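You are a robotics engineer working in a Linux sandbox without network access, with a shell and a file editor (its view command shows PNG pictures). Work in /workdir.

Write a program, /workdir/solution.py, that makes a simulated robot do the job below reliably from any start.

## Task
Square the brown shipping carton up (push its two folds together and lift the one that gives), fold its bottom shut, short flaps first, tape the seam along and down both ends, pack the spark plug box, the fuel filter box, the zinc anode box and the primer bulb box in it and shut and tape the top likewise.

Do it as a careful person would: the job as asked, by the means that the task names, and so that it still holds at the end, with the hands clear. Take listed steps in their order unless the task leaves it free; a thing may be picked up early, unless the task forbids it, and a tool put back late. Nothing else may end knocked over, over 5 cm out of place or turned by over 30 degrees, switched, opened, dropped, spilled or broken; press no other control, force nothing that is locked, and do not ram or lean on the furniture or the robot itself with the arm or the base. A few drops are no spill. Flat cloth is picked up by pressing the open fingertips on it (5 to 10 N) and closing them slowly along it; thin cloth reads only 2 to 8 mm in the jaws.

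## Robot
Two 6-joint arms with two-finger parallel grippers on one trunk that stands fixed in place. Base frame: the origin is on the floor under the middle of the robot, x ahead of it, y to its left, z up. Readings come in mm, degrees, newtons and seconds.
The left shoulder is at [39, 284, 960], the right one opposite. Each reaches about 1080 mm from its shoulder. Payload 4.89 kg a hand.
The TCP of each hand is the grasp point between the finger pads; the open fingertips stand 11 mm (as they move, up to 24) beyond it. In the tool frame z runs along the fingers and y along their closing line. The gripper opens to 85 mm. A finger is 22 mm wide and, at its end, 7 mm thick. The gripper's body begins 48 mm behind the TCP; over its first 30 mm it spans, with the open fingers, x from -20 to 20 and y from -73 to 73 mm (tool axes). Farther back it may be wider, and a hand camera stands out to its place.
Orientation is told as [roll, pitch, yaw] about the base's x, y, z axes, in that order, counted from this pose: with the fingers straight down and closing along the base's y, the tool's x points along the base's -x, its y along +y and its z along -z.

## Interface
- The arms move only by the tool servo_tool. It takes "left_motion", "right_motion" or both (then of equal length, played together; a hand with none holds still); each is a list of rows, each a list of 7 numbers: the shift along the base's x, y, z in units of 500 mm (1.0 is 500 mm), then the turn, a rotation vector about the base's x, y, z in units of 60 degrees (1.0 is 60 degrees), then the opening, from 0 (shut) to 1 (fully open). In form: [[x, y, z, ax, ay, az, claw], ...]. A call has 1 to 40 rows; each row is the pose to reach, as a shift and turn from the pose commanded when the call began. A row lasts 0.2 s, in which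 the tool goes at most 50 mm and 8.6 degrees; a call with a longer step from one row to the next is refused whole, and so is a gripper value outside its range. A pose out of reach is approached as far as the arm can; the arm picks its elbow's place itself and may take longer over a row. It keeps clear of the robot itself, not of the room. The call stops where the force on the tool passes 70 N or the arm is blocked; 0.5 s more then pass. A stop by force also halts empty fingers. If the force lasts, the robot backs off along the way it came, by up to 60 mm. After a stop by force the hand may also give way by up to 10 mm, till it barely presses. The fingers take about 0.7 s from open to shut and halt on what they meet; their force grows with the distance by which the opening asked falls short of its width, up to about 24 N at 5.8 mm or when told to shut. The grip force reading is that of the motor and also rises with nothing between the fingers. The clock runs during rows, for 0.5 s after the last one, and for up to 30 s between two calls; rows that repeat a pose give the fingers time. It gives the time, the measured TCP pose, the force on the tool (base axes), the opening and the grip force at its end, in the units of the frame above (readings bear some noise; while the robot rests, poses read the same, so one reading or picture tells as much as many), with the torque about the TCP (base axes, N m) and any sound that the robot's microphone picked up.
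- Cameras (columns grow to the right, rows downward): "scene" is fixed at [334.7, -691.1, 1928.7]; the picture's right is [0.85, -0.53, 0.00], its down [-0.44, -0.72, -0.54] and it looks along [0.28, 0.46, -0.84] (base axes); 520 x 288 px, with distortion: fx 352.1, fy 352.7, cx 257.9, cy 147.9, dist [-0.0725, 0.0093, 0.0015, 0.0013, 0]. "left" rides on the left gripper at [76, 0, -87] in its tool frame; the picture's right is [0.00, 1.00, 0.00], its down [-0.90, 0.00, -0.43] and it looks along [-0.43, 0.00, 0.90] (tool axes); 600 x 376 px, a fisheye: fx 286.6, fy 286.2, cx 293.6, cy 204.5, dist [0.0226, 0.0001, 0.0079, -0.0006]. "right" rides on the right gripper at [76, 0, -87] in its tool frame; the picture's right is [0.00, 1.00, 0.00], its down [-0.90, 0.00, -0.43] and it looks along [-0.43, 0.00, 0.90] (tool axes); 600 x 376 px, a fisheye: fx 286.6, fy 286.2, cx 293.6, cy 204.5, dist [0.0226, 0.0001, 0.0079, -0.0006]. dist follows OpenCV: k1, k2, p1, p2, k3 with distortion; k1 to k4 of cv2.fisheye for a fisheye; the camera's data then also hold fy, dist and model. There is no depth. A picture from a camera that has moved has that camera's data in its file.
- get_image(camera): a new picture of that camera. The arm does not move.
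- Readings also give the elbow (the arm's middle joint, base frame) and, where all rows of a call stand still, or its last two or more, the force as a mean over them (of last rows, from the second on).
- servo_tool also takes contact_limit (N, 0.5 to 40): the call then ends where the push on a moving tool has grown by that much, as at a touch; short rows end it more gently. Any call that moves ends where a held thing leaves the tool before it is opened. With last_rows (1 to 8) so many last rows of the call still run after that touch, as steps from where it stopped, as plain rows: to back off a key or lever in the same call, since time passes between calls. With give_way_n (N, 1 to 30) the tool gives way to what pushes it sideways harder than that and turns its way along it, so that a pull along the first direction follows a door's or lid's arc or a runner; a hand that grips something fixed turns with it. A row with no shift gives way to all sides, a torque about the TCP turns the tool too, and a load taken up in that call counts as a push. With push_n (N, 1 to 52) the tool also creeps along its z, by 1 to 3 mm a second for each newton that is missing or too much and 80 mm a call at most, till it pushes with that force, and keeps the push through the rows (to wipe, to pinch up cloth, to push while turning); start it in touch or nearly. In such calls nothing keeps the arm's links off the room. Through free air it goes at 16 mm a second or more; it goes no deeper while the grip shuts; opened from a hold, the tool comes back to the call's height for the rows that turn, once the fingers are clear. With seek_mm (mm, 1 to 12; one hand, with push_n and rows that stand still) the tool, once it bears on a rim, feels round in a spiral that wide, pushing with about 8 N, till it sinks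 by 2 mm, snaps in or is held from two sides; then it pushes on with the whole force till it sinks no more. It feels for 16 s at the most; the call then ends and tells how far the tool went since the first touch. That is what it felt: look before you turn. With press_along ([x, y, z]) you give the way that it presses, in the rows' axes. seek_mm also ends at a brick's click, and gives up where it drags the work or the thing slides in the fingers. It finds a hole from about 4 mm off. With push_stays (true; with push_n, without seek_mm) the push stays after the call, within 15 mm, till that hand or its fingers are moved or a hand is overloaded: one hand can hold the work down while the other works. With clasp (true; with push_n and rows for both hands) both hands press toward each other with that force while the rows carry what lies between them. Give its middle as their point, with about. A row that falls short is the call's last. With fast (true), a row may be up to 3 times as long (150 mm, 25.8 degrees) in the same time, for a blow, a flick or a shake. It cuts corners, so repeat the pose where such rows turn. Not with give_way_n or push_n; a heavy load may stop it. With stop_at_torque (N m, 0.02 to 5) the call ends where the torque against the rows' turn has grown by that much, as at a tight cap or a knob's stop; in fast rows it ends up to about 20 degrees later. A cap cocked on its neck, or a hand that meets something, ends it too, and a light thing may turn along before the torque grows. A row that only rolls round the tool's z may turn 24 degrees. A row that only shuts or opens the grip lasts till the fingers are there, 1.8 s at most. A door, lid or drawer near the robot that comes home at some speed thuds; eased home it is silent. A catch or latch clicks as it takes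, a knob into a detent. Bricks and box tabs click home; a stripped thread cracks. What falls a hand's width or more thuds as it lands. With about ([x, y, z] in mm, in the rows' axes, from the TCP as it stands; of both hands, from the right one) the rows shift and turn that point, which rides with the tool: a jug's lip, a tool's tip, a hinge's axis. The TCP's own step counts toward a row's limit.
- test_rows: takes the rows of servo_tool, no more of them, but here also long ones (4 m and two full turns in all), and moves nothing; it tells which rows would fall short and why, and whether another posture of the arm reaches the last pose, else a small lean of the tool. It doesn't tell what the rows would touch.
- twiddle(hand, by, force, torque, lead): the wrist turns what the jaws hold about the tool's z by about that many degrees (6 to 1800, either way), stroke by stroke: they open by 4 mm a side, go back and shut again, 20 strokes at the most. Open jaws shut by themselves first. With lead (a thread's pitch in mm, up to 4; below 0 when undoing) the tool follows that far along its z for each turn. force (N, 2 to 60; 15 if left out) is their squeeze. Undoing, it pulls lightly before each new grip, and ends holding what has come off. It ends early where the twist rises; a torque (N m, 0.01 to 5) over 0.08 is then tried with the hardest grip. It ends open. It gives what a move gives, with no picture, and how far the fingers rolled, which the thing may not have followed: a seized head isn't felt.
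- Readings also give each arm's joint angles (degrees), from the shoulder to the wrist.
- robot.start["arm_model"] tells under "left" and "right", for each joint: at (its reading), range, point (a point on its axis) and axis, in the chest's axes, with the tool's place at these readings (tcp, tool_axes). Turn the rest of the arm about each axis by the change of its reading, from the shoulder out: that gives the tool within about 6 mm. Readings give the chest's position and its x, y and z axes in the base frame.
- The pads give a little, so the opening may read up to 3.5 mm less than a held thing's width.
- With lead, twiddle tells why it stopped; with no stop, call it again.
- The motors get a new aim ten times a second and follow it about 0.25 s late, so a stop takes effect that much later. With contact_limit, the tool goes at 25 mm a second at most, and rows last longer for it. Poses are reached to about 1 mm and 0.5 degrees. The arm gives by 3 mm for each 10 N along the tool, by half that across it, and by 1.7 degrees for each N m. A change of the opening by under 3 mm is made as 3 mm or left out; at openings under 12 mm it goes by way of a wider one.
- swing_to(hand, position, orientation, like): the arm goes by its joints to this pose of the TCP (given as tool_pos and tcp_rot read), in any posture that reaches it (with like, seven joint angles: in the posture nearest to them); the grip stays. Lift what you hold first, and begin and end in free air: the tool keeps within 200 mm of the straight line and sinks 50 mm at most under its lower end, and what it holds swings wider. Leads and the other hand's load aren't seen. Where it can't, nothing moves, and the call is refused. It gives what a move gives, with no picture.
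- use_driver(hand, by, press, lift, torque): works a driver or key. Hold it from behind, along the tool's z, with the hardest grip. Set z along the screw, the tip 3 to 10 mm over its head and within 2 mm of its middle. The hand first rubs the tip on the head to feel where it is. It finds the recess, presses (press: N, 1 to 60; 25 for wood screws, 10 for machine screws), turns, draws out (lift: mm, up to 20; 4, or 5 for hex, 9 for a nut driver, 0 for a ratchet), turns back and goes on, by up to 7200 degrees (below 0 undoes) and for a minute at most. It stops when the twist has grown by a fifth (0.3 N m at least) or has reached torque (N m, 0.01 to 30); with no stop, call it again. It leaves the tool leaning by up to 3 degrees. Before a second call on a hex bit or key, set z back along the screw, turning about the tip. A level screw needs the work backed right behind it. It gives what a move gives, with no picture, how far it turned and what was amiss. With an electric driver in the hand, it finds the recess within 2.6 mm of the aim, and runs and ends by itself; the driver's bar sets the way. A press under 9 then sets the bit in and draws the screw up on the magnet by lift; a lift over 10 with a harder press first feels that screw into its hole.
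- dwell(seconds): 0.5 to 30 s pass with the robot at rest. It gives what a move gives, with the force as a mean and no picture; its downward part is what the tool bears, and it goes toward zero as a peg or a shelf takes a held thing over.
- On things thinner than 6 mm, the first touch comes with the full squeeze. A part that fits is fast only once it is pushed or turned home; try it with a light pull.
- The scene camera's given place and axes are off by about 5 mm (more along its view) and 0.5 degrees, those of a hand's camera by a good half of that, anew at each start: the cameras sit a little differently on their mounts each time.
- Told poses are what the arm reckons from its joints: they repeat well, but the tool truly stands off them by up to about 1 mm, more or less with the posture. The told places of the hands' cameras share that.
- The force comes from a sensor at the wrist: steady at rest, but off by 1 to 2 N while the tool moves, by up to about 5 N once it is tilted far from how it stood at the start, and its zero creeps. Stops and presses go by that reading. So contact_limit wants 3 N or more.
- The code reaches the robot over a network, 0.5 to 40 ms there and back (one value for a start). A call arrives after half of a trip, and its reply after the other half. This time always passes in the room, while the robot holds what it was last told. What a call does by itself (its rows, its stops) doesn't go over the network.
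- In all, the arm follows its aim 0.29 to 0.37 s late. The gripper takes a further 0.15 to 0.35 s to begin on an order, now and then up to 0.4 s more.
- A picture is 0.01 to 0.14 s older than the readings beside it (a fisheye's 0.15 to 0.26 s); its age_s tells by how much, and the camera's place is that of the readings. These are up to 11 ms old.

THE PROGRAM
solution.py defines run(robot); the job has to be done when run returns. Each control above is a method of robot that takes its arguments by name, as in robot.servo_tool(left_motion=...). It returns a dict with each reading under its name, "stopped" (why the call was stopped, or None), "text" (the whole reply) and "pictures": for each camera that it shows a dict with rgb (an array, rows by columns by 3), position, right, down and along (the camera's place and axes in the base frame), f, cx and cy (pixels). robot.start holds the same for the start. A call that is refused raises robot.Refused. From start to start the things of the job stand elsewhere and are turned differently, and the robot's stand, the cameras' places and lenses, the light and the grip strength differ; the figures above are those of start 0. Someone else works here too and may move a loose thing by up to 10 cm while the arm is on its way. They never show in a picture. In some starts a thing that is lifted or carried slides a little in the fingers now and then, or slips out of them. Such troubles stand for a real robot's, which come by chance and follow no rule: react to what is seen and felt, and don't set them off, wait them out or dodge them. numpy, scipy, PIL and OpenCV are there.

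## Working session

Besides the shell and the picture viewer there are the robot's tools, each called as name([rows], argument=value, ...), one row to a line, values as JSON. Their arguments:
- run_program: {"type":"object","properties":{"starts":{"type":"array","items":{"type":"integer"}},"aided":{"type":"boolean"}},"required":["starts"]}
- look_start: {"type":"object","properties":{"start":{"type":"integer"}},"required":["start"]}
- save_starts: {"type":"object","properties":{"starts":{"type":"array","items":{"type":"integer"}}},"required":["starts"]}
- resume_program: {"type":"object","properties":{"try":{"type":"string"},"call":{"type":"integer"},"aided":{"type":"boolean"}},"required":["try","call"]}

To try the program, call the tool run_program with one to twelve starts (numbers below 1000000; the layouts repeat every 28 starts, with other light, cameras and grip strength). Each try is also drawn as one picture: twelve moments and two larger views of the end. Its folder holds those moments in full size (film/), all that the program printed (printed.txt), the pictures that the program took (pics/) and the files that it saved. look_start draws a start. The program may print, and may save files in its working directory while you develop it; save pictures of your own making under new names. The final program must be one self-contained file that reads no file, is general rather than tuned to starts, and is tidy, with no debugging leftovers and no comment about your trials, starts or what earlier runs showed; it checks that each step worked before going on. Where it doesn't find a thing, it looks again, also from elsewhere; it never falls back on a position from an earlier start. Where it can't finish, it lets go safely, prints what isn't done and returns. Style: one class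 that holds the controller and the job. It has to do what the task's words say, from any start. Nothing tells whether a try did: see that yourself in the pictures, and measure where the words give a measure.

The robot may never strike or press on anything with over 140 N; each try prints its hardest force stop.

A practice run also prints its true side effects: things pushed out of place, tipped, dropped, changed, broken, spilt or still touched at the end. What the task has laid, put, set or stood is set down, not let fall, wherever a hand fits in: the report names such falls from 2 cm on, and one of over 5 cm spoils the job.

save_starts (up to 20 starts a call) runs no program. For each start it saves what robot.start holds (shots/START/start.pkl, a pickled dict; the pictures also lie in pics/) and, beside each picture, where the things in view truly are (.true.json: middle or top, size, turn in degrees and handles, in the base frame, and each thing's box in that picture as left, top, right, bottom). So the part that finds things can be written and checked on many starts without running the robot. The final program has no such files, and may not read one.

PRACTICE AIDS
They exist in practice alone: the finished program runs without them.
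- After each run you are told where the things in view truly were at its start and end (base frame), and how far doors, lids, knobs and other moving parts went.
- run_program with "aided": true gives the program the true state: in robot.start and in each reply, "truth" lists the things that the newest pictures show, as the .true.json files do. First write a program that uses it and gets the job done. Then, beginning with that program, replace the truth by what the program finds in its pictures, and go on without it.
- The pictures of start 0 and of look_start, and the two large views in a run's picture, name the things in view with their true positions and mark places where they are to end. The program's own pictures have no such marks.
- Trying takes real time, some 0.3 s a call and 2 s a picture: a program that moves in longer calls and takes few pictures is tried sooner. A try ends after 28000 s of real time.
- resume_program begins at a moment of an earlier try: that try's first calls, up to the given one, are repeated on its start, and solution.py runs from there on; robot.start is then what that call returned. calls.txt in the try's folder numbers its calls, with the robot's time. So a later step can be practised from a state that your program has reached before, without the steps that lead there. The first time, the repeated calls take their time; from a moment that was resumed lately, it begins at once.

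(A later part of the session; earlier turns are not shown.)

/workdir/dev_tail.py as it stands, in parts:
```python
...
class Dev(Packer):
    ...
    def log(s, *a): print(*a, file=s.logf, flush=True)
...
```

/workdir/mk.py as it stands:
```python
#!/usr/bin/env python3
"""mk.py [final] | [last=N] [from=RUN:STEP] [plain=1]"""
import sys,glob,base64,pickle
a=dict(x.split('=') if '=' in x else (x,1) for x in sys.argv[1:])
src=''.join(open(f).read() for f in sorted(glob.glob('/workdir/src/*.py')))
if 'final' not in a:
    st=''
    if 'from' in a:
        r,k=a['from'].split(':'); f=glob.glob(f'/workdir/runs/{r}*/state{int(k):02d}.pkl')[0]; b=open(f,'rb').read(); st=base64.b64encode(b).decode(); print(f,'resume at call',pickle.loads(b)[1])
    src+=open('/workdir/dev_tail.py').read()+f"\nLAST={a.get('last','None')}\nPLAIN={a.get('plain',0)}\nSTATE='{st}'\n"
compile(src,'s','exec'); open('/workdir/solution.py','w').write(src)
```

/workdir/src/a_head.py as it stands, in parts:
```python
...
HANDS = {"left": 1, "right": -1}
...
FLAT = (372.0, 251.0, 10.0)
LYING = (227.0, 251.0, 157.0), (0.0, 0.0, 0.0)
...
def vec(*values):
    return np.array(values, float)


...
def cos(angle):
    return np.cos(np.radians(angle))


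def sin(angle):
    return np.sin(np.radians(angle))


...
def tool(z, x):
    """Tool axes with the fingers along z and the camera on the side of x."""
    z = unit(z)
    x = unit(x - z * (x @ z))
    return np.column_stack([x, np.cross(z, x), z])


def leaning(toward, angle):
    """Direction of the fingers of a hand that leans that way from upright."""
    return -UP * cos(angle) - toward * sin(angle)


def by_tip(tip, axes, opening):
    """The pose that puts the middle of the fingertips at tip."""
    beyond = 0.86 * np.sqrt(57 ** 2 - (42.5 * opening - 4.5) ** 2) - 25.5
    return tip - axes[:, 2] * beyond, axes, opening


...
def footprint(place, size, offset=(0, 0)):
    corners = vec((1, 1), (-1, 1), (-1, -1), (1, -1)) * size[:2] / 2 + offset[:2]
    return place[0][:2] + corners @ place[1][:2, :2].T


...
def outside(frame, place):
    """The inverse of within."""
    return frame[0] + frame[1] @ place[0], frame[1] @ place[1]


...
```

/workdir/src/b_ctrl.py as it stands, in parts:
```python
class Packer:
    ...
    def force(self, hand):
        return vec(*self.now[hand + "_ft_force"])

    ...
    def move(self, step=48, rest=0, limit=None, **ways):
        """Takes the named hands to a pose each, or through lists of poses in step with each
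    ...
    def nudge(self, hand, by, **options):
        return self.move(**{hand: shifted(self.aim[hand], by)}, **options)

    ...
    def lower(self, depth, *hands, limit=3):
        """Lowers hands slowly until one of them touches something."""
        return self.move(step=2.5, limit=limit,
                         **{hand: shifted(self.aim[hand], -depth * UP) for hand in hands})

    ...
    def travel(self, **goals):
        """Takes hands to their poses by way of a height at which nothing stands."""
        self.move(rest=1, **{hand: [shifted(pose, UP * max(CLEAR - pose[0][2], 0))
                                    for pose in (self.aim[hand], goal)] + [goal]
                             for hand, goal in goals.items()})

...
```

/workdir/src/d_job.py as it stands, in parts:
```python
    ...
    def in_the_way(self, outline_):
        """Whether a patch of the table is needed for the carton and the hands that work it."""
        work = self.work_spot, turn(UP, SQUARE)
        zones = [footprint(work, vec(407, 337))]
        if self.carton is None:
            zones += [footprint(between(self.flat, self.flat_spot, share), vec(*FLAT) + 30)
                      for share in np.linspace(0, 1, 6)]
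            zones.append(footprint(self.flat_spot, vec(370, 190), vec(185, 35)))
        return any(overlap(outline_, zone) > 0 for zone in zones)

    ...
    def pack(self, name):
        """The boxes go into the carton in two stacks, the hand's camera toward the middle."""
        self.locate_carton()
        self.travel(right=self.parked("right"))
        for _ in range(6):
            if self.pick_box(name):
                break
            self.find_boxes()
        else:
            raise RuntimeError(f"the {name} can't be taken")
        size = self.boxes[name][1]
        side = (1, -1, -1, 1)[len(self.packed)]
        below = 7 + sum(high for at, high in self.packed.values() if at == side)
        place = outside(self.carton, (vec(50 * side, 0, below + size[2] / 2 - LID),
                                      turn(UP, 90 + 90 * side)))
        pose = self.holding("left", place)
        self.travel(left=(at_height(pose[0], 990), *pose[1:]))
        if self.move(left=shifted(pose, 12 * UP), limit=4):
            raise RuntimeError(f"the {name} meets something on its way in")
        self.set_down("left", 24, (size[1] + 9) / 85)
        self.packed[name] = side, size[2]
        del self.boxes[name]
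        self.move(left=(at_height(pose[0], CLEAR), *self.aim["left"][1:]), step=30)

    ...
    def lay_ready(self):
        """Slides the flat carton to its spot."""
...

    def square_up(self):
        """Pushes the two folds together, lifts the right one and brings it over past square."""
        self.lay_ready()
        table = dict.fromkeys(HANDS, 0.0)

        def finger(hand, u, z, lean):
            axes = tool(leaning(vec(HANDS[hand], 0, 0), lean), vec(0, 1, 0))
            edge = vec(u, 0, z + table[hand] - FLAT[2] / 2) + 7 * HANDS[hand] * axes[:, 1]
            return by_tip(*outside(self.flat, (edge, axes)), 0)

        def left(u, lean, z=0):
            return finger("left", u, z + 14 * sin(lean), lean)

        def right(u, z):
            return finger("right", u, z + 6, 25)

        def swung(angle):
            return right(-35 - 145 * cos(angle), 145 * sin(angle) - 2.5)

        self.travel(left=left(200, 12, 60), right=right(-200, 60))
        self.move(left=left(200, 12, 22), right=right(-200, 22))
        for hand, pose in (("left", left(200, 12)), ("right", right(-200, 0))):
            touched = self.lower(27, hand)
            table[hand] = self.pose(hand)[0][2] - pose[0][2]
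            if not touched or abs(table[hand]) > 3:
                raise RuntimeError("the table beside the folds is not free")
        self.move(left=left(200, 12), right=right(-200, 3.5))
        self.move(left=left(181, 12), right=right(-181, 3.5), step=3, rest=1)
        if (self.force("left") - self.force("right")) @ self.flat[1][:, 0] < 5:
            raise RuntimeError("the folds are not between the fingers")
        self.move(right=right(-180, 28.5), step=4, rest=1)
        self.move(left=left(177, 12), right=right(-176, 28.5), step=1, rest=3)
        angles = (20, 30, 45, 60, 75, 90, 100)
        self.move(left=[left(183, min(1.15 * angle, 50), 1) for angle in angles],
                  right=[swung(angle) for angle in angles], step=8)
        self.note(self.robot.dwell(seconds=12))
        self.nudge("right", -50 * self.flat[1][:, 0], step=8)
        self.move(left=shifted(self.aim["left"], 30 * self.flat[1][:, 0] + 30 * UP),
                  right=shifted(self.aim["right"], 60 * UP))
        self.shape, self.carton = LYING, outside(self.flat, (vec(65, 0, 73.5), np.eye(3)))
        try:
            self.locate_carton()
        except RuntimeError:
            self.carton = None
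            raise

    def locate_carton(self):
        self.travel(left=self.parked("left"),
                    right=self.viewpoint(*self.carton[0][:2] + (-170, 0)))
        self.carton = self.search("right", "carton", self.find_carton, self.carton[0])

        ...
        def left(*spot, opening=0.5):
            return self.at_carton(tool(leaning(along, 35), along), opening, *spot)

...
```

run_program(starts=[20], aided=true)

```text
start 20: the program ran to its end; ended at 198 s after 93 calls; force stops 0; side effects: none; picture: runs/029_start20/film.png
truly, at the start (base frame, mm): brown shipping carton middle [775.0, -45.0, 742.0], turned -90.0 degrees; spark plug box middle [653.0, 298.0, 754.0], turned 78.0 degrees; brown shipping carton inside top [730.0, -45.0, 818.0], turned -90.0 degrees; fuel filter box middle [782.0, 233.0, 760.0], turned -82.0 degrees; zinc anode box middle [946.0, 152.0, 755.0], turned -36.0 degrees; primer bulb box middle [643.0, 135.0, 761.0], turned 31.0 degrees; brown shipping carton back bottom flap middle [686.0, -195.0, 751.0], turned to 0.0 degrees (shut 90.0, open 0.0); brown shipping carton back wall middle [775.0, -195.0, 751.0], turned to 178.0 degrees (shut 90.0, open 0.0); brown shipping carton front bottom flap middle [686.0, -45.0, 742.0], turned to 0.0 degrees (shut 90.0, open 0.0); brown shipping carton left bottom flap middle [690.0, -10.0, 748.0], turned to 0.0 degrees (shut 90.0, open 0.0); brown shipping carton back top flap middle [864.0, -195.0, 751.0], turned to 0.0 degrees (shut 90.0, open 0.0); brown shipping carton left wall middle [775.0, -10.0, 748.0], turned to 2.0 degrees (shut 90.0, open 0.0); red tape gun middle [794.0, -456.0, 769.0], turned 10.0 degrees; brown shipping carton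 front top flap middle [864.0, -45.0, 742.0], turned to 0.0 degrees (shut 90.0, open 0.0); brown shipping carton left top flap middle [860.0, -10.0, 748.0], turned to 0.0 degrees (shut 90.0, open 0.0)
truly, at the end (base frame, mm): spark plug box middle [649.0, 300.0, 754.0], turned -180.0 degrees; brown shipping carton inside top [687.0, -34.0, 818.0], turned -90.0 degrees; fuel filter box middle [834.0, 230.0, 760.0], turned -90.0 degrees; zinc anode box middle [923.0, 308.0, 755.0], turned -36.0 degrees; primer bulb box middle [633.0, 390.0, 761.0], turned 180.0 degrees; brown shipping carton back top flap middle [820.0, -123.0, 866.0], turned to 0.0 degrees (shut 90.0, open 0.0); brown shipping carton back wall middle [731.0, -124.0, 866.0], turned to 126.7 degrees (shut 90.0, open 0.0); brown shipping carton back bottom flap middle [643.0, -124.0, 866.0], turned to 0.5 degrees (shut 90.0, open 0.0); brown shipping carton right top flap middle [817.0, -190.0, 803.0], turned to -0.0 degrees (shut 90.0, open 0.0); brown shipping carton right wall middle [732.0, -191.0, 803.0], turned to 53.3 degrees (shut 90.0, open 0.0); brown shipping carton right bottom flap middle [647.0, -191.0, 803.0], turned to -0.1 degrees (shut 90.0, open 0.0); brown shipping carton left top flap middle [816.0, 33.0, 805.0], turned to 0.4 degrees (shut 90.0, open 0.0); brown shipping carton left wall middle [731.0, 32.0, 805.0], turned to 53.3 degrees (shut 90.0, open 0.0); brown shipping carton left bottom flap middle [646.0, 32.0, 805.0], turned to 0.0 degrees (shut 90.0, open 0.0)
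truly, parts that move: brown shipping carton back bottom flap turns from 90 (shut) to 0 (open) degrees: 0 at the start, 0 to 0.6 on the way, 0.5 at the end; brown shipping carton back wall turns from 90 (shut) to 0 (open) degrees: 178 at the start, 76.5 to 178 on the way, 126.7 at the end; brown shipping carton front bottom flap turns from 90 (shut) to 0 (open) degrees: 0 at the start, 0 to 0.1 on the way, 0.1 at the end; brown shipping carton left bottom flap turns from 90 (shut) to 0 (open) degrees: 0 at the start, 0 to 0 on the way, 0 at the end; brown shipping carton back top flap turns from 90 (shut) to 0 (open) degrees: 0 at the start, 0 to 0 on the way, 0 at the end; brown shipping carton left wall turns from 90 (shut) to 0 (open) degrees: 2 at the start, 2 to 103.5 on the way, 53.3 at the end; brown shipping carton front top flap turns from 90 (shut) to 0 (open) degrees: 0 at the start, 0 to 0 on the way, 0 at the end; brown shipping carton left top flap turns from 90 (shut) to 0 (open) degrees: 0 at the start, 0 to 0.4 on the way, 0.4 at the end
FAILED RuntimeError('the carton is not to be seen') call 93
calls 93 t 198.3 731,-34,742 -90.0 0 W53 B0,-0,0,0 T0,-0,0,0
```

```bash
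cd /workdir; cat > lg.sh <<'E'
#!/bin/bash
# lg.sh [run prefix] from to : show log lines
d=$(ls -d /workdir/runs/$1* | tail -1); awk -v a=${2:-0} -v b=${3:-9999} '$1 ~ /^[0-9]+$/ {n=$1} n>=a && n<=b' $d/log.txt | sed 's/brown shipping //; s/np.float64//g; s/array//g' | cut -c1-${4:-200}
E
chmod +x lg.sh; ./lg.sh 029 0 93 175 | grep -v "^    [a-z]* [a-z]* box" | sed 's/| 775,-45,742 -90.0 0 W2.*//' | awk '!/pick_box|set_down|put_box/ || /STOP/' | head -90
```

```text
== step 0 call 0 t 0.0
-- find the things
1 t3 survey:542>travel:372 L 697,130,1184 F 0.7,0.5,-0.6 g85 R 697,-420,1185 F -0.8,-0.3,-0.5 g85 
2 PIC ['left'] go:1115>survey:543
3 PIC ['right'] survey:544>search:534
   flat (([ 780.5, -116.9,  745. ]), (90.3)) 775,-45,742 -90.0 0 W2 B0,-,0,0 T0,-,0,0
== step 1 call 3 t 2.7
-- make room for the carton
14 t28 search:533>travel:372 L 697,129,1184 F 0.5,0.9,-0.9 g85 R 698,-420,1185 F -0.2,0.0,-0.4 g85 
15 PIC ['left'] find_boxes:589>search:534
26 t56 search:533>travel:372 L 697,130,1184 F 0.4,0.8,-0.9 g85 R 697,-420,1185 F -0.6,-0.2,-0.5 g85 
27 PIC ['left'] find_boxes:589>search:534
38 t80 search:533>travel:372 L 697,130,1184 F 0.6,0.8,-1.0 g85 R 697,-420,1185 F -0.7,0.4,-0.2 g85 
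39 PIC ['left'] find_boxes:589>search:534
40 t85 drag:617>travel:372 L 946,149,854 F 0.8,1.0,-0.5 g0 R 697,-420,1185 F -0.9,0.0,-0.3 g85 
42 t89 drag:621>press:366 L 945,149,796 F 0.9,0.6,-0.2 g0 R 697,-420,1185 F -0.7,0.1,-0.5 g85 
43 t90 drag:621>press:366 L 945,149,794 F 0.9,1.0,-0.8 g0 R 697,-420,1185 F -0.8,0.0,-0.3 g85 
44 t91 drag:621>press:366 L 945,149,794 F 0.5,0.9,2.4 g0 R 697,-420,1185 F -0.5,0.1,-0.3 g85 
45 t92 drag:621>press:366 L 945,149,794 F -0.3,1.0,4.1 g0 R 697,-420,1185 F -0.5,0.1,-0.4 g85 
48 t102 search:533>travel:372 L 697,130,1184 F 0.5,0.7,-0.7 g85 R 697,-420,1185 F -0.5,0.4,-0.4 g85 
49 PIC ['left'] find_boxes:589>search:534
== step 2 call 49 t 102.5
-- square the carton up
50 t106 lay_ready:719>travel:372 L 627,399,1185 F 0.7,0.4,-0.6 g85 R 697,-420,1185 F -0.5,0.6,-0.6 g85 
51 t108 search:533>travel:372 L 627,399,1184 F 0.8,0.2,-0.5 g85 R 698,-117,1184 F -0.7,-0.1,0.1 g85 
52 PIC ['right'] lay_ready:720>search:534
   flat (([ 779.2, -123. ,  745. ]), (90.0)) 775,-45,742 -90.0 0 W2 B0,-,0,0 T0,-,0,0
53 t114 drag:617>travel:372 L 876,38,836 F 0.7,0.3,-0.2 g0 R 677,-283,836 F -0.7,-0.8,-0.6 g0 
54 t117 lay_ready:734>drag:619 L 876,38,780 F 0.5,-0.1,0.1 g0 R 677,-283,780 F -0.5,-0.2,0.0 g0 
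55 t118 drag:621>press:366 L 876,38,777 F 0.8,0.4,-0.3 g0 R 677,-283,777 F 0.1,-0.4,0.1 g0 
56 t119 drag:621>press:366 L 876,38,775 F 0.4,0.4,0.8 g0 R 677,-283,774 F -0.2,-0.5,2.3 g0 
57 t120 drag:621>press:366 L 876,38,774 F 0.0,0.3,3.8 g0 R 677,-283,775 F -1.1,-0.2,6.8 g0 
58 t121 drag:621>press:366 L 876,38,773 F -0.4,0.8,5.1 g0 R 677,-283,775 F -1.7,-0.3,8.3 g0 
59 t122 drag:621>press:366 L 876,38,772 F -0.5,0.9,5.3 g0 R 677,-283,776 F -1.4,-0.3,7.7 g0 
60 t123 drag:621>press:366 L 876,38,772 F -0.8,1.2,6.6 g0 R 677,-283,776 F -1.5,-0.1,7.9 g0 
61 t125 lay_ready:734>drag:622 L 833,49,772 F 4.3,-0.6,5.7 g0 R 635,-272,776 F 2.7,-1.0,7.9 g0 
62 t126 lay_ready:734>drag:624 L 832,49,827 F 0.8,0.3,-1.0 g0 R 632,-272,832 F -0.7,-0.3,-0.3 g0 
63 t131 lay_ready:719>travel:372 L 627,399,1185 F 0.5,-0.1,-0.7 g85 R 633,-272,832 F -0.5,0.1,-0.1 g0 
64 t136 search:533>travel:372 L 627,400,1185 F 0.5,0.0,-0.8 g85 R 652,-112,1184 F -0.2,0.1,-0.8 g85 
65 PIC ['right'] lay_ready:720>search:534
   flat (([ 736.4, -111.3,  745. ]), (90.3)) 775,-45,742 -90.0 0 W2 B0,-,0,0 T0,-,-0,0
66 t140 square_up:758>travel:372 L 735,100,824 F 0.0,-0.5,0.1 g0 R 737,-327,824 F -0.4,-0.4,-1.1 g0 
67 t141 go:1115>square_up:759 L 735,100,786 F 0.9,-0.7,0.1 g0 R 738,-327,786 F -1.4,-0.6,-0.1 g0 
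68 t143 square_up:761>lower:357 L 735,100,764 F 0.3,-0.3,1.2 g0 R 738,-327,786 F -0.8,-1.4,-0.8 g0 
69 t146 square_up:761>lower:357 L 735,100,764 F 0.2,-0.4,0.9 g0 R 738,-327,763 F -0.4,-0.7,-0.3 g0 
70 t147 go:1115>square_up:765 L 735,100,764 F 0.4,-0.5,0.6 g0 R 738,-327,766 F -0.8,-1.3,-0.6 g0 
71 t149 go:1115>square_up:766 L 736,82,765 F -0.1,5.6,1.2 g0 R 738,-310,767 F -0.4,-5.9,-1.9 g0 
72 t152 go:1115>square_up:769 L 736,83,765 F 0.4,6.3,1.4 g0 R 737,-309,792 F -0.3,-6.6,-0.9 g0 
73 t154 go:1115>square_up:770 L 736,82,765 F 0.0,13.9,3.3 g0 R 738,-308,793 F -0.6,-13.0,-0.4 g0 | 775,-45,742 -90.0 0 W12 B0,-,0,0 T0,-,0,0  
74 t161 go:1115>square_up:772 L 736,94,761 F 0.4,0.2,-1.1 g0 R 736,-138,903 F -0.6,-2.5,-0.2 g0 | 775,-45,742 -90.0 0 W104 B0,-,0,0 T0,-,0,0  
75 t173 go:1115>square_up:774 L 736,94,761 F 0.3,-0.3,-0.6 g0 R 737,-138,903 F -0.6,-2.0,-0.7 g0 | 775,-45,742 -90.0 0 W104 B0,-,0,0 T0,-,0,0  
76 t175 go:1115>square_up:775 L 736,94,761 F 0.6,-1.5,0.6 g0 R 737,-188,904 F -0.8,-1.3,0.7 g0 | 775,-45,742 -90.0 0 W84 B0,-,0,0 T0,-,0,0  
77 t176 go:1115>square_up:776 L 735,124,791 F 0.7,-1.5,0.5 g0 R 736,-187,963 F -0.7,-1.1,-1.2 g0 | 775,-45,742 -90.0 0 W53 B0,-,0,0 T0,-,0,0  
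78 t180 locate_carton:786>travel:372 L 627,400,1184 F 0.8,0.0,-0.6 g85 R 654,-47,1185 F -0.8,-0.2,-0.6 g85 | 775,-45,742 -90.0 0 W53 B0,-,0,0 T0,-,0,0  
79 PIC ['right'] locate_carton:788>search:534
   carton None expected [736.1 -46.3 818.5] 731,-34,742 -90.0 0 W53 B0,-0,0,0 T0,-,0,0
80 t182 search:533>travel:372 L 627,400,1185 F 0.7,0.6,-0.3 g85 R 686,27,1184 F -0.6,0.6,-0.6 g85 | 731,-34,742 -90.0 0 W53 B0,-0,0,0 T0,-,0,0  
81 PIC ['right'] locate_carton:788>search:534
   carton None expected [736.1 -46.3 818.5] 731,-34,742 -90.0 0 W53 B0,-0,0,0 T0,-,0,0
82 t185 search:533>travel:372 L 627,400,1185 F 0.4,0.4,-0.2 g85 R 754,-177,1184 F -0.8,0.5,-0.8 g85 | 731,-34,742 -90.0 0 W53 B0,-0,0,0 T0,-,0,0  
83 PIC ['right'] locate_carton:788>search:534
   carton (([ 720.9, -113.3,  818.5]), (90.9)) expected [736.1 -46.3 818.5] 731,-34,742 -90.0 0 W53 B0,-0,0,0 T0,-0,0,0
== step 3 call 83 t 185.2
-- stand the carton bottom up
84 t187 locate_carton:786>travel:372 L 627,400,1185 F 0.7,0.5,-0.5 g85 R 638,-113,1184 F -0.5,-0.2,-0.6 g85 | 731,-34,742 -90.0 0 W53 B0,-0,0,0 T0,-0,0,0  
85 PIC ['right'] locate_carton:788>search:534
   carton None expected [ 720.9 -113.3  818.5] 731,-34,742 -90.0 0 W53 B0,-0,0,0 T0,-0,0,0
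86 t190 search:533>travel:372 L 627,400,1185 F 0.6,0.2,-0.4 g85 R 710,-4,1184 F -0.6,0.4,0.0 g85 | 731,-34,742 -90.0 0 W53 B0,-0,0,0 T0,-0,0,0  
87 PIC ['right'] locate_carton:788>search:534
   carton None expected [ 720.9 -113.3  818.5] 731,-34,742 -90.0 0 W53 B0,-0,0,0 T0,-0,0,0
88 t192 search:533>travel:372 L 627,400,1185 F 0.6,0.4,-0.4 g85 R 738,-244,1184 F -0.8,0.4,-0.5 g85 | 731,-34,742 -90.0 0 W53 B0,-0,0,0 T0,-0,0,0  
89 PIC ['right'] locate_carton:788>search:534
   carton None expected [ 720.9 -113.3  818.5] 731,-34,742 -90.0 0 W53 B0,-0,0,0 T0,-0,0,0
90 t195 search:533>travel:372 L 627,400,1185 F 0.9,0.4,-0.3 g85 R 538,-114,1184 F -0.5,-0.1,0.0 g85 | 731,-34,742 -90.0 0 W53 B0,-0,0,0 T0,-0,0,0  
91 PIC ['right'] locate_carton:788>search:534
   carton None expected [ 720.9 -113.3  818.5] 731,-34,742 -90.0 0 W53 B0,-0,0,0 T0,-0,0,0
92 t198 search:533>travel:372 L 627,400,1185 F 0.7,0.0,-0.2 g85 R 782,-126,1184 F -0.5,0.2,-0.4 g85 | 731,-34,742 -90.0 0 W53 B0,-0,0,0 T0,-0,0,0  
93 PIC ['right'] locate_carton:788>search:534
   carton None expected [ 720.9 -113.3  818.5] 731,-34,742 -90.0 0 W53 B0,-0,0,0 T0,-0,0,0
Traceback (most recent call last):
  File "solution.py", line 1126, in run
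    for name, step in s.steps(): step()
                                 ~~~~^^
  File "solution.py", line 1115, in go
    s.log('--', name); step()
                       ~~~~^^
  File "solution.py", line 1041, in <lambda>
    ("stand the carton bottom up", lambda: self.carry(SQUARE, STANDING)),
                                           ~~~~~~~~~~^^^^^^^^^^^^^^^^^^
  File "solution.py", line 812, in carry
```

```bash
cd /workdir && cat runs/019_start20/printed.txt | cut -c1-170; tail -n 12 runs/019_start20/solution.py | cut -c1-250; for r in 015 016 017; do echo $r; head -30 runs/${r}_start20/printed.txt | cut -c1-150 | grep -o "^[^ ]* \|W [0-9]*" | tr '\n' ' '; done
```

```text
 t 58.6 stop None
    l [745.0, 85.8, 761.4] [-50.0, 0.0, 0.2] F [1.1, -1.2, 0.3] M [0.11, 0.17, -0.17] g 0.0 21.9 q [1, 52, 0, 87, 142, 40, 2]
    r [745.0, -171.4, 936.0] [24.8, 0.0, 0.1] F [-0.7, -0.7, -0.9] M [0.18, -0.08, -0.04] g 0.0 22.4 q [1, 32, 0, 81, 114, 65, 1]
start L 745,106,912 F 0.5,-1.3,0.8 R 745,-191,1036 F -0.7,-0.7,-0.8 | 775,-51,742 -92.0 0 W 78 B(l,r,f,b) -0,-0,0,0 T 0,0,1,0
[774.5 -66.5 817. ] 87.70938995736148
clasp L 775,67,825 F 2.0,20.4,-0.3 R 765,-200,826 F -1.5,-19.1,-1.7 | 776,-66,742 -92.0 0 W 89 B(l,r,f,b) -0,-0,0,0 T 0,0,1,0
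over L 767,54,879 F -1.0,16.6,2.0 R 766,-214,879 F 1.7,-21.8,-1.7 | 683,-80,872 -90.0 90 W 90 B(l,r,f,b) -0,-0,0,0 T 0,0,1,0
down L 766,54,873 F -1.1,-0.7,1.8 R 766,-215,874 F 1.8,-4.4,-1.3 | 682,-80,867 -90.0 90 W 90 B(l,r,f,b) -0,-0,0,0 T 0,0,1,0
set at [760.  -80.  867.2]
free L 765,90,1004 F -1.0,-2.9,2.1 R 765,-250,1003 F 1.2,-1.8,-1.4 | 682,-80,866 -90.0 90 W 89 B(l,r,f,b) -0,-0,0,0 T 0,0,1,0
(array([758.5, -80.5, 917. ]), np.float64(90.0))
clasp L 754,53,871 F 1.7,21.4,-1.1 R 753,-214,872 F -1.4,-21.5,-2.8 | 683,-80,867 -90.0 90 W 90 B(l,r,f,b) -0,-0,0,0 T 0,0,1,0
over L 670,-80,890 F -19.7,24.8,-3.1 R 856,-271,893 F 21.2,-23.2,-2.0 | 711,-223,887 -45.0 90 W 88 B(l,r,f,b) -0,-0,0,0 T 0,0,1,0
down L 668,-80,872 F -0.9,5.4,-1.2 R 857,-271,875 F 2.1,-3.3,-2.5 | 711,-223,868 -45.0 90 W 87 B(l,r,f,b) -0,-0,0,0 T 0,0,1,0
set at [ 770. -170.  867.]
SHORT left [ 645.4  -53.3 1002. ] [671.6 -79.2 871.6]
SHORT right [ 886.7 -294.6 1002. ] [ 859.2 -270.9  874.8]
free L 672,-79,872 F -5.8,8.9,-1.6 R 859,-271,875 F 6.4,-7.7,-2.2 | 714,-223,868 -45.0 90 W 88 B(l,r,f,b) -0,-0,0,0 T 0,0,1,0
(array([ 769.5, -170. ,  918. ]), np.float64(135.0))
 t 90.9 stop None
    l [671.6, -79.2, 871.6] [55.1, -25.2, -77.2] F [-5.8, 8.9, -1.6] M [0.0, -0.02, -0.5] g 55.3 1.1 q [37, 50, 0, 93, 197, 118, -40]
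    r [859.2, -270.9, 874.8] [-55.0, -24.1, 163.3] F [6.4, -7.7, -2.2] M [0.33, -0.15, 0.04] g 54.9 0.8 q [-13, 53, 0, 62, 96, 33, -175]
  T carton left bottom flap {'centre': [691.0, -90.0, 951.0], 'handles': [[708.0, -74.0, 981.0]], 'axis': [0.74, 0.68, 0.0], 'pivot': [691.0, -91.0, 913.0], 'now': -0.0, 
  T carton back bottom flap {'centre': [826.0, -117.0, 957.0], 'handles': [[851.0, -142.0, 987.0]], 'axis': [0.71, -0.71, 0.01], 'pivot': [826.0, -118.0, 918.0], 'now': 0
  T carton right bottom flap {'centre': [848.0, -249.0, 954.0], 'handles': [[830.0, -265.0, 984.0]], 'axis': [-0.74, -0.68, 0.0], 'pivot': [849.0, -249.0, 916.0], 'now': 
  T carton left top flap {'centre': [692.0, -92.0, 781.0], 'handles': [[692.0, -92.0, 752.0]], 'axis': [-0.74, -0.68, 0.0], 'pivot': [692.0, -91.0, 820.0], 'now': 0.0, 's
  T carton front bottom flap {'centre': [713.0, -222.0, 957.0], 'handles': [[688.0, -196.0, 986.0]], 'axis': [-0.71, 0.71, -0.01], 'pivot': [713.0, -222.0, 918.0], 'now':
  T carton back top flap {'centre': [835.0, -81.0, 778.0], 'handles': [[835.0, -81.0, 748.0]], 'axis': [0.0, 1.0, 0.0], 'pivot': [835.0, -81.0, 816.0], 'now': 0.4, 'shut_
  T carton right top flap {'centre': [850.0, -251.0, 784.0], 'handles': [[850.0, -251.0, 755.0]], 'axis': [0.74, 0.68, 0.0], 'pivot': [849.0, -250.0, 823.0], 'now': 0.0, 
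  T carton front top flap {'centre': [715.0, -223.0, 779.0], 'handles': [[716.0, -223.0, 749.0]], 'axis': [0.71, -0.71, 0.01], 'pivot': [714.0, -223.0, 817.0], 'now': 0.8
    c=c1.copy(); c[2]+=b.pose('left')[0][2]-both(b,c1,az1,el+roll,-4)['left'][0][2]; print('set at',c)
    sweep(b,[(c,az1,el+roll,-4),(c,az1,el+roll,30),(c+up,az1,el+roll,40)]); b.pic('scene','c%d'%b.n); b.n+=1; b.st('free')
def run(robot):
    b=B(robot); b.show()
    b.go(left=(b.cmd['left'][0]+V(0,20,150),),right=(b.cmd['right'][0]+V(0,-20,100),))
    b.pic('scene'); b.st('start'); c,az=rim(b,'bottom'); c=c+ax(az-90)*50; print(c,az)
    c1=V(760,-80,865.5)
    carry(b,c+ez*3,az,c1,90,90)
    print(rim(b,'bottom'))
    c,az=rim(b,'bottom'); c[2]=865.5
    carry(b,c,az,V(770,-170,865.5),135,0,lift=885)
    print(rim(b,'bottom')); b.show(); b.tr('flap')
015
pin  W 78 to  W 78   W 78 to  W 77   W 78 to  W 78   W 80 to  W 79   W 79 to  W 79   W 79 wait  W 79 016
grip  weight            touch  press  -550  -530  -500  -460  -420  SHORT  lift  ['brown  017
grip  weight    SHORT          SHORT  SHORT  Traceback                                        
```

View /workdir/runs/029_start20/film.png

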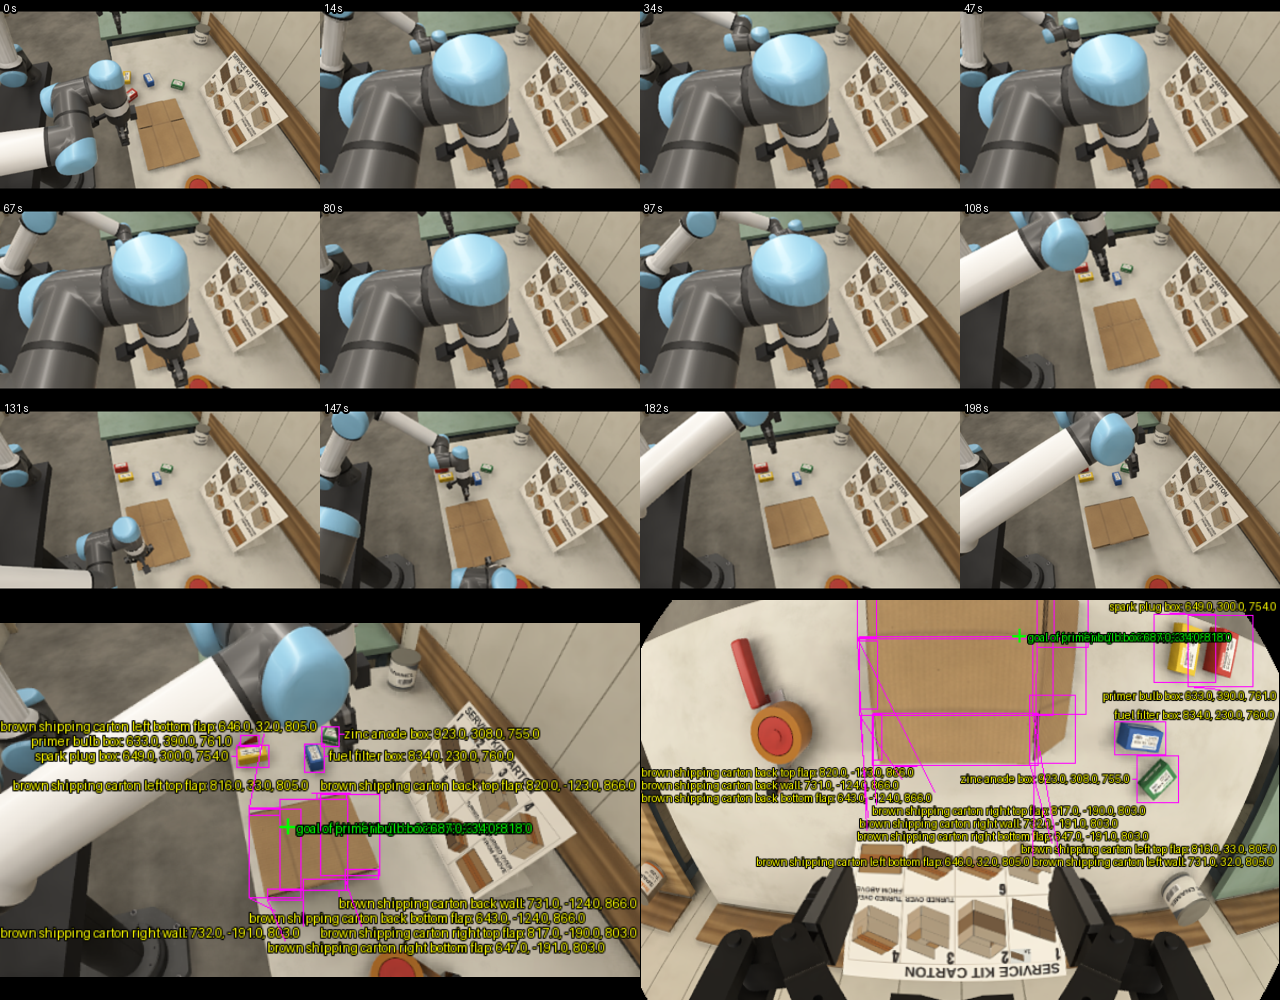

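```bash
cd /workdir && python3 - <<'E'
s=open('src/d_job.py').read()
old=s[s.index("        angles = (20, 30, 45, 60, 75, 90, 100)"):s.index("        try:\n            self.locate_carton()")]
new='''        angles = (20, 30, 45, 60, 75, 90)
        self.move(left=[left(183, min(1.15 * angle, 50), 1) for angle in angles],
                  right=[swung(angle) for angle in angles], step=8)
        point, axes, _ = self.aim["right"]
        self.move(right=(point - 12 * axes[:, 1], axes, 0.28), step=3, rest=2)
        self.move(right=[astride(84, 3), astride(88, -3)], step=4, rest=1)
        self.nudge("left", self.flat[1] @ (110, 0, 110))
        for angles in (range(92, 121, 4), range(124, 141, 4), range(144, 153, 4), range(148, 119, -4), range(116, 83, -4)):
            self.move(right=[astride(angle, -3) for angle in angles])
        self.nudge("right", self.flat[1] @ (-15, 0, 40), step=8)
        self.shape, self.carton = LYING, outside(self.flat, (vec(69, 0, 73.5), np.eye(3)))
'''
s=s.replace(old,new)
s=s.replace('''        self.travel(left=left(200, 12, 60)''','''        def astride(angle, z):
            axes = tool(leaning(vec(-1, 0, 0), np.degrees(np.arcsin(sin(angle) / 2))), vec(0, 1, 0))
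            edge = vec(-44 - 138 * cos(angle), 0, 2 + 138 * sin(angle) + z + table["right"])
            return by_tip(*outside(self.flat, (edge + 12 * axes[:, 1], axes)), 0.28)

        self.travel(left=left(200, 12, 60)''')
s=s.replace('''            zones.append(footprint(self.flat_spot, vec(370, 190), vec(185, 35)))
''','''            zones += [footprint(self.flat_spot, vec(370, 190), vec(185, 35)),
                      footprint(self.flat_spot, vec(280, 280), vec(140, 0))]
''')
open('src/d_job.py','w').write(s)
E
./mk.py from=029:2 last=6
```

```text
/workdir/runs/029_start20/state02.pkl resume at call 49
```

resume_program(try="029_start20", call=49, aided=true)

```text
start 20: the program ran to its end; ended at 190 s after 43 calls; force stops 0; side effects: none; picture: runs/030_start20/film.png
truly, at the start (base frame, mm): brown shipping carton middle [775.0, -45.0, 742.0], turned -90.0 degrees; spark plug box middle [653.0, 298.0, 754.0], turned 78.0 degrees; brown shipping carton inside top [730.0, -45.0, 818.0], turned -90.0 degrees; fuel filter box middle [782.0, 233.0, 760.0], turned -82.0 degrees; zinc anode box middle [946.0, 152.0, 755.0], turned -36.0 degrees; primer bulb box middle [643.0, 135.0, 761.0], turned 31.0 degrees; brown shipping carton back bottom flap middle [686.0, -195.0, 751.0], turned to 0.0 degrees (shut 90.0, open 0.0); brown shipping carton back wall middle [775.0, -195.0, 751.0], turned to 178.0 degrees (shut 90.0, open 0.0); brown shipping carton front bottom flap middle [686.0, -45.0, 742.0], turned to 0.0 degrees (shut 90.0, open 0.0); brown shipping carton left bottom flap middle [690.0, -10.0, 748.0], turned to 0.0 degrees (shut 90.0, open 0.0); brown shipping carton back top flap middle [864.0, -195.0, 751.0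], turned to 0.0 degrees (shut 90.0, open 0.0); brown shipping carton left wall middle [775.0, -10.0, 748.0], turned to 2.0 degrees (shut 90.0, open 0.0); red tape gun middle [794.0, -456.0, 769.0], turned 10.0 degrees; brown shipping carton front top flap middle [864.0, -45.0, 742.0], turned to 0.0 degrees (shut 90.0, open 0.0); brown shipping carton left top flap middle [860.0, -10.0, 748.0], turned to 0.0 degrees (shut 90.0, open 0.0)
truly, at the end (base frame, mm): spark plug box middle [649.0, 300.0, 754.0], turned -180.0 degrees; brown shipping carton inside top [686.0, 40.0, 818.0], turned -90.0 degrees; fuel filter box middle [834.0, 230.0, 760.0], turned -90.0 degrees; zinc anode box middle [923.0, 308.0, 755.0], turned -36.0 degrees; primer bulb box middle [633.0, 390.0, 761.0], turned 180.0 degrees; brown shipping carton back wall middle [732.0, -97.0, 805.0], turned to 156.7 degrees (shut 90.0, open 0.0); brown shipping carton back top flap middle [820.0, -97.0, 805.0], turned to 0.0 degrees (shut 90.0, open 0.0); brown shipping carton back bottom flap middle [643.0, -98.0, 805.0], turned to 0.5 degrees (shut 90.0, open 0.0); brown shipping carton right wall middle [732.0, -139.0, 772.0], turned to 23.3 degrees (shut 90.0, open 0.0); brown shipping carton right top flap middle [817.0, -139.0, 772.0], turned to -0.0 degrees (shut 90.0, open 0.0); brown shipping carton right bottom flap middle [647.0, -140.0, 771.0], turned to -0.1 degrees (shut 90.0, open 0.0); brown shipping carton left wall middle [730.0, 82.0, 775.0], turned to 23.3 degrees (shut 90.0, open 0.0); brown shipping carton left top flap middle [815.0, 83.0, 775.0], turned to 0.4 degrees (shut 90.0, open 0.0)
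truly, parts that move: brown shipping carton back bottom flap turns from 90 (shut) to 0 (open) degrees: 0 at the start, 0 to 0.6 on the way, 0.5 at the end; brown shipping carton back wall turns from 90 (shut) to 0 (open) degrees: 178 at the start, 84.2 to 178 on the way, 156.7 at the end; brown shipping carton front bottom flap turns from 90 (shut) to 0 (open) degrees: 0 at the start, 0 to 0.1 on the way, 0.1 at the end; brown shipping carton left bottom flap turns from 90 (shut) to 0 (open) degrees: 0 at the start, 0 to 0 on the way, 0 at the end; brown shipping carton back top flap turns from 90 (shut) to 0 (open) degrees: 0 at the start, 0 to 0 on the way, 0 at the end; brown shipping carton left wall turns from 90 (shut) to 0 (open) degrees: 2 at the start, 2 to 95.8 on the way, 23.3 at the end; brown shipping carton front top flap turns from 90 (shut) to 0 (open) degrees: 0 at the start, 0 to 0.1 on the way, 0.1 at the end; brown shipping carton left top flap turns from 90 (shut) to 0 (open) degrees: 0 at the start, 0 to 0.4 on the way, 0.4 at the end
FAILED RuntimeError('the carton is not to be seen') call 92
calls 92 t 189.5 775,-45,742 -90.0 0 W23 B0,-0,0,0 T0,-,0,0
```

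```bash
cd /workdir; ./lg.sh 030 70 82 175 | sed 's/go:[0-9]*>//'
```

```text
70 t148 square_up:772 L 736,83,765 F 0.5,5.7,1.2 g0 R 737,-310,766 F -0.7,-6.8,-1.1 g0 | 775,-45,742 -90.0 0 W2 B0,-,0,0 T0,-,0,0  
71 t150 square_up:775 L 736,83,765 F 0.1,6.2,1.6 g0 R 737,-309,792 F -0.1,-6.7,-1.0 g0 | 775,-45,742 -90.0 0 W2 B0,-,0,0 T0,-,0,0  
72 t152 square_up:776 L 737,82,765 F 0.6,13.8,3.0 g0 R 738,-308,792 F -0.7,-13.0,-0.4 g0 | 775,-45,742 -90.0 0 W12 B0,-,0,0 T0,-,0,0  
73 t158 square_up:778 L 736,94,762 F -0.4,1.8,1.2 g0 R 737,-163,906 F -2.0,-1.7,4.9 g0 | 775,-45,742 -90.0 0 W92 B0,-,0,0 T0,-,0,0  
74 t160 square_up:781 L 736,94,762 F 0.7,-0.7,0.5 g0 R 737,-173,901 F -0.6,-1.5,-0.6 g23 | 775,-45,742 -90.0 0 W93 B0,-,0,0 T0,-,0,0  
75 t162 square_up:782 L 736,94,761 F 0.9,0.3,-0.5 g0 R 737,-161,907 F -0.6,-2.6,-0.9 g23 | 775,-45,742 -90.0 0 W96 B0,-,0,0 T0,-,0,0  
76 t164 square_up:783 L 736,204,871 F 0.7,-1.9,0.1 g0 R 737,-161,907 F -0.4,-1.2,-0.6 g24 | 775,-45,742 -90.0 0 W41 B0,-,0,0 T0,-,0,0  
77 t166 square_up:785 L 736,203,871 F 1.2,-2.0,0.3 g0 R 738,-85,888 F -0.4,-0.7,-0.8 g24 | 775,-45,742 -90.0 0 W41 B0,-,0,0 T0,-,0,0  
78 t168 square_up:785 L 736,203,871 F 0.9,-1.9,0.3 g0 R 737,-45,858 F -0.7,-1.1,-0.9 g24 | 775,-45,742 -90.0 0 W33 B0,-,0,0 T0,-,0,0  
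79 t169 square_up:785 L 736,203,871 F 0.8,-2.0,0.2 g0 R 737,-26,833 F -0.8,-0.9,-0.2 g24 | 775,-45,742 -90.0 0 W23 B0,-,0,0 T0,-,0,0  
80 t171 square_up:785 L 736,203,871 F 1.0,-2.2,0.3 g0 R 737,-85,888 F -0.8,-0.7,-1.2 g24 | 775,-45,742 -90.0 0 W23 B0,-,0,0 T0,-,0,0  
81 t174 square_up:785 L 736,203,871 F 1.0,-2.0,0.4 g0 R 737,-170,906 F -1.0,-0.5,-1.1 g24 | 775,-45,742 -90.0 0 W23 B0,-,0,0 T0,-,0,0  
82 t175 square_up:786 L 736,203,871 F 0.7,-2.2,0.3 g0 R 737,-186,946 F -0.5,-0.9,-1.9 g24 | 775,-45,742 -90.0 0 W23 B0,-,0,0 T0,-,0,0  
```

```bash
cd /workdir && python3 - <<'E'
s=open('src/d_job.py').read()
old=s[s.index("    def square_up(self):"):s.index("        try:\n            self.locate_carton()")]
new='''    def square_up(self):
        """Pushes the two folds together and lifts the right one. Then presses the carton well
        past square, as its creases keep only a part of any bend."""
        self.lay_ready()
        table = dict.fromkeys(HANDS, 0.0)

        def finger(hand, u, z, lean, inset, opening):
            axes = tool(leaning(vec(HANDS[hand], 0, 0), lean), vec(0, 1, 0))
            tip = vec(u, 0, z + table[hand] - FLAT[2] / 2) + inset * axes[:, 1]
            return by_tip(*outside(self.flat, (tip, axes)), opening)

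        def left(u, z=0, lean=12):
            """The shut fingers' inner edge is at u, and their lowest one z over the table."""
            return finger("left", u, z + 14 * sin(lean), lean, 7, 0)

        def right(u, z, lean=25):
            """The outer finger's inner edge is at u and z; the other one hovers over the card."""
            return finger("right", u, z, lean, 12, 0.28)

        def pressed(angle):
            return right(-40 - 150 * cos(angle), 150 * sin(angle), 8)

        self.travel(left=left(200, 60), right=right(-200, 60))
        self.move(left=left(200, 22), right=right(-200, 25))
        for hand, pose in (("left", left(200)), ("right", right(-200, 3))):
            touched = self.lower(27, hand)
            table[hand] = self.pose(hand)[0][2] - pose[0][2]
            if not touched or abs(table[hand]) > 3:
                raise RuntimeError("the table beside the folds is not free")
        self.move(left=left(200), right=right(-200, 9.5))
        self.move(left=left(181), right=right(-181, 9.5), step=3, rest=1)
        if (self.force("left") - self.force("right")) @ self.flat[1][:, 0] < 5:
            raise RuntimeError("the folds are not between the fingers")
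        self.move(right=right(-180, 34.5), step=4, rest=1)
        self.move(left=left(177), right=right(-176, 34.5), step=1, rest=3)
        angles = (20, 30, 45, 60, 75, 85)
        self.move(left=[left(183, 1, min(1.15 * angle, 50)) for angle in angles],
                  right=[right(-35 - 145 * cos(a), 3.5 + 145 * sin(a)) for a in angles], step=8)
        self.move(right=[pressed(87), pressed(90)], rest=1)
        self.nudge("left", self.flat[1] @ (110, 0, 110))
        for angles in (range(92, 121, 4), range(124, 141, 4), range(144, 153, 4), range(148, 119, -4), range(116, 83, -4)):
            self.move(right=[pressed(angle) for angle in angles])
        self.nudge("right", self.flat[1] @ (-15, 0, 40), step=8)
        self.shape, self.carton = LYING, outside(self.flat, (vec(69, 0, 73.5), np.eye(3)))
'''
s=s.replace(old,new)
open('src/d_job.py','w').write(s)
E
./mk.py from=029:2 last=6
```

```text
/workdir/runs/029_start20/state02.pkl resume at call 49
```

resume_program(try="029_start20", call=49, aided=true)

```text
start 20: the program ran to its end; ended at 169 s after 30 calls; force stops 1, the hardest at 75 N; side effects: kit carton right is still touched; kit carton back is still touched; picture: runs/031_start20/film.png
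truly, at the start (base frame, mm): brown shipping carton middle [775.0, -45.0, 742.0], turned -90.0 degrees; spark plug box middle [653.0, 298.0, 754.0], turned 78.0 degrees; brown shipping carton inside top [730.0, -45.0, 818.0], turned -90.0 degrees; fuel filter box middle [782.0, 233.0, 760.0], turned -82.0 degrees; zinc anode box middle [946.0, 152.0, 755.0], turned -36.0 degrees; primer bulb box middle [643.0, 135.0, 761.0], turned 31.0 degrees; brown shipping carton back bottom flap middle [686.0, -195.0, 751.0], turned to 0.0 degrees (shut 90.0, open 0.0); brown shipping carton back wall middle [775.0, -195.0, 751.0], turned to 178.0 degrees (shut 90.0, open 0.0); brown shipping carton front bottom flap middle [686.0, -45.0, 742.0], turned to 0.0 degrees (shut 90.0, open 0.0); brown shipping carton left bottom flap middle [690.0, -10.0, 748.0], turned to 0.0 degrees (shut 90.0, open 0.0); brown shipping carton back top flap middle [864.0, -195.0, 751.0], turned to 0.0 degrees (shut 90.0, open 0.0); brown shipping carton left wall middle [775.0, -10.0, 748.0], turned to 2.0 degrees (shut 90.0, open 0.0); red tape gun middle [794.0, -456.0, 769.0], turned 10.0 degrees; brown shipping carton front top flap middle [864.0, -45.0, 742.0], turned to 0.0 degrees (shut 90.0, open 0.0); brown shipping carton left top flap middle [860.0, -10.0, 748.0], turned to 0.0 degrees (shut 90.0, open 0.0)
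truly, at the end (base frame, mm): brown shipping carton middle [737.0, -21.0, 742.0], turned -90.0 degrees; spark plug box middle [649.0, 300.0, 754.0], turned -180.0 degrees; brown shipping carton inside top [692.0, -21.0, 818.0], turned -90.0 degrees; fuel filter box middle [834.0, 230.0, 760.0], turned -90.0 degrees; zinc anode box middle [923.0, 308.0, 755.0], turned -36.0 degrees; primer bulb box middle [633.0, 390.0, 761.0], turned 180.0 degrees; brown shipping carton left wall middle [737.0, 143.0, 795.0], turned to 135.0 degrees (shut 90.0, open 0.0); brown shipping carton right wall middle [737.0, -79.0, 798.0], turned to 135.0 degrees (shut 90.0, open 0.0); brown shipping carton back wall middle [737.0, 85.0, 851.0], turned to 45.0 degrees (shut 90.0, open 0.0); brown shipping carton right top flap middle [821.0, -80.0, 798.0], turned to -0.0 degrees (shut 90.0, open 0.0); brown shipping carton left bottom flap middle [652.0, 143.0, 795.0], turned to 0.0 degrees (shut 90.0, open 0.0); brown shipping carton left top flap middle [822.0, 143.0, 795.0], turned to 0.4 degrees (shut 90.0, open 0.0); brown shipping carton right bottom flap middle [652.0, -79.0, 798.0], turned to -0.1 degrees (shut 90.0, open 0.0); brown shipping carton back top flap middle [826.0, 85.0, 851.0], turned to 0.0 degrees (shut 90.0, open 0.0); brown shipping carton back bottom flap middle [648.0, 85.0, 851.0], turned to 0.5 degrees (shut 90.0, open 0.0); brown shipping carton front top flap middle [825.0, -21.0, 742.0], turned to 0.2 degrees (shut 90.0, open 0.0)
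truly, parts that move: brown shipping carton back bottom flap turns from 90 (shut) to 0 (open) degrees: 0 at the start, 0 to 0.6 on the way, 0.5 at the end; brown shipping carton back wall turns from 90 (shut) to 0 (open) degrees: 178 at the start, 45 to 178 on the way, 45 at the end; brown shipping carton front bottom flap turns from 90 (shut) to 0 (open) degrees: 0 at the start, 0 to 0.1 on the way, 0.1 at the end; brown shipping carton left bottom flap turns from 90 (shut) to 0 (open) degrees: 0 at the start, 0 to 0 on the way, 0 at the end; brown shipping carton back top flap turns from 90 (shut) to 0 (open) degrees: 0 at the start, 0 to 0 on the way, 0 at the end; brown shipping carton left wall turns from 90 (shut) to 0 (open) degrees: 2 at the start, 2 to 135.1 on the way, 135 at the end; brown shipping carton front top flap turns from 90 (shut) to 0 (open) degrees: 0 at the start, 0 to 0.2 on the way, 0.2 at the end; brown shipping carton left top flap turns from 90 (shut) to 0 (open) degrees: 0 at the start, 0 to 0.4 on the way, 0.4 at the end
FAILED RuntimeError('stopped in row 3 (right hand): the force on the tool passed its limit at 75 N (the readings are from after the stop); the commanded pose is now the measured one') call 79
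calls 79 t 169.1 775,-45,742 -90.0 0 W135 B0,-,0,0 T0,-,0,0
```

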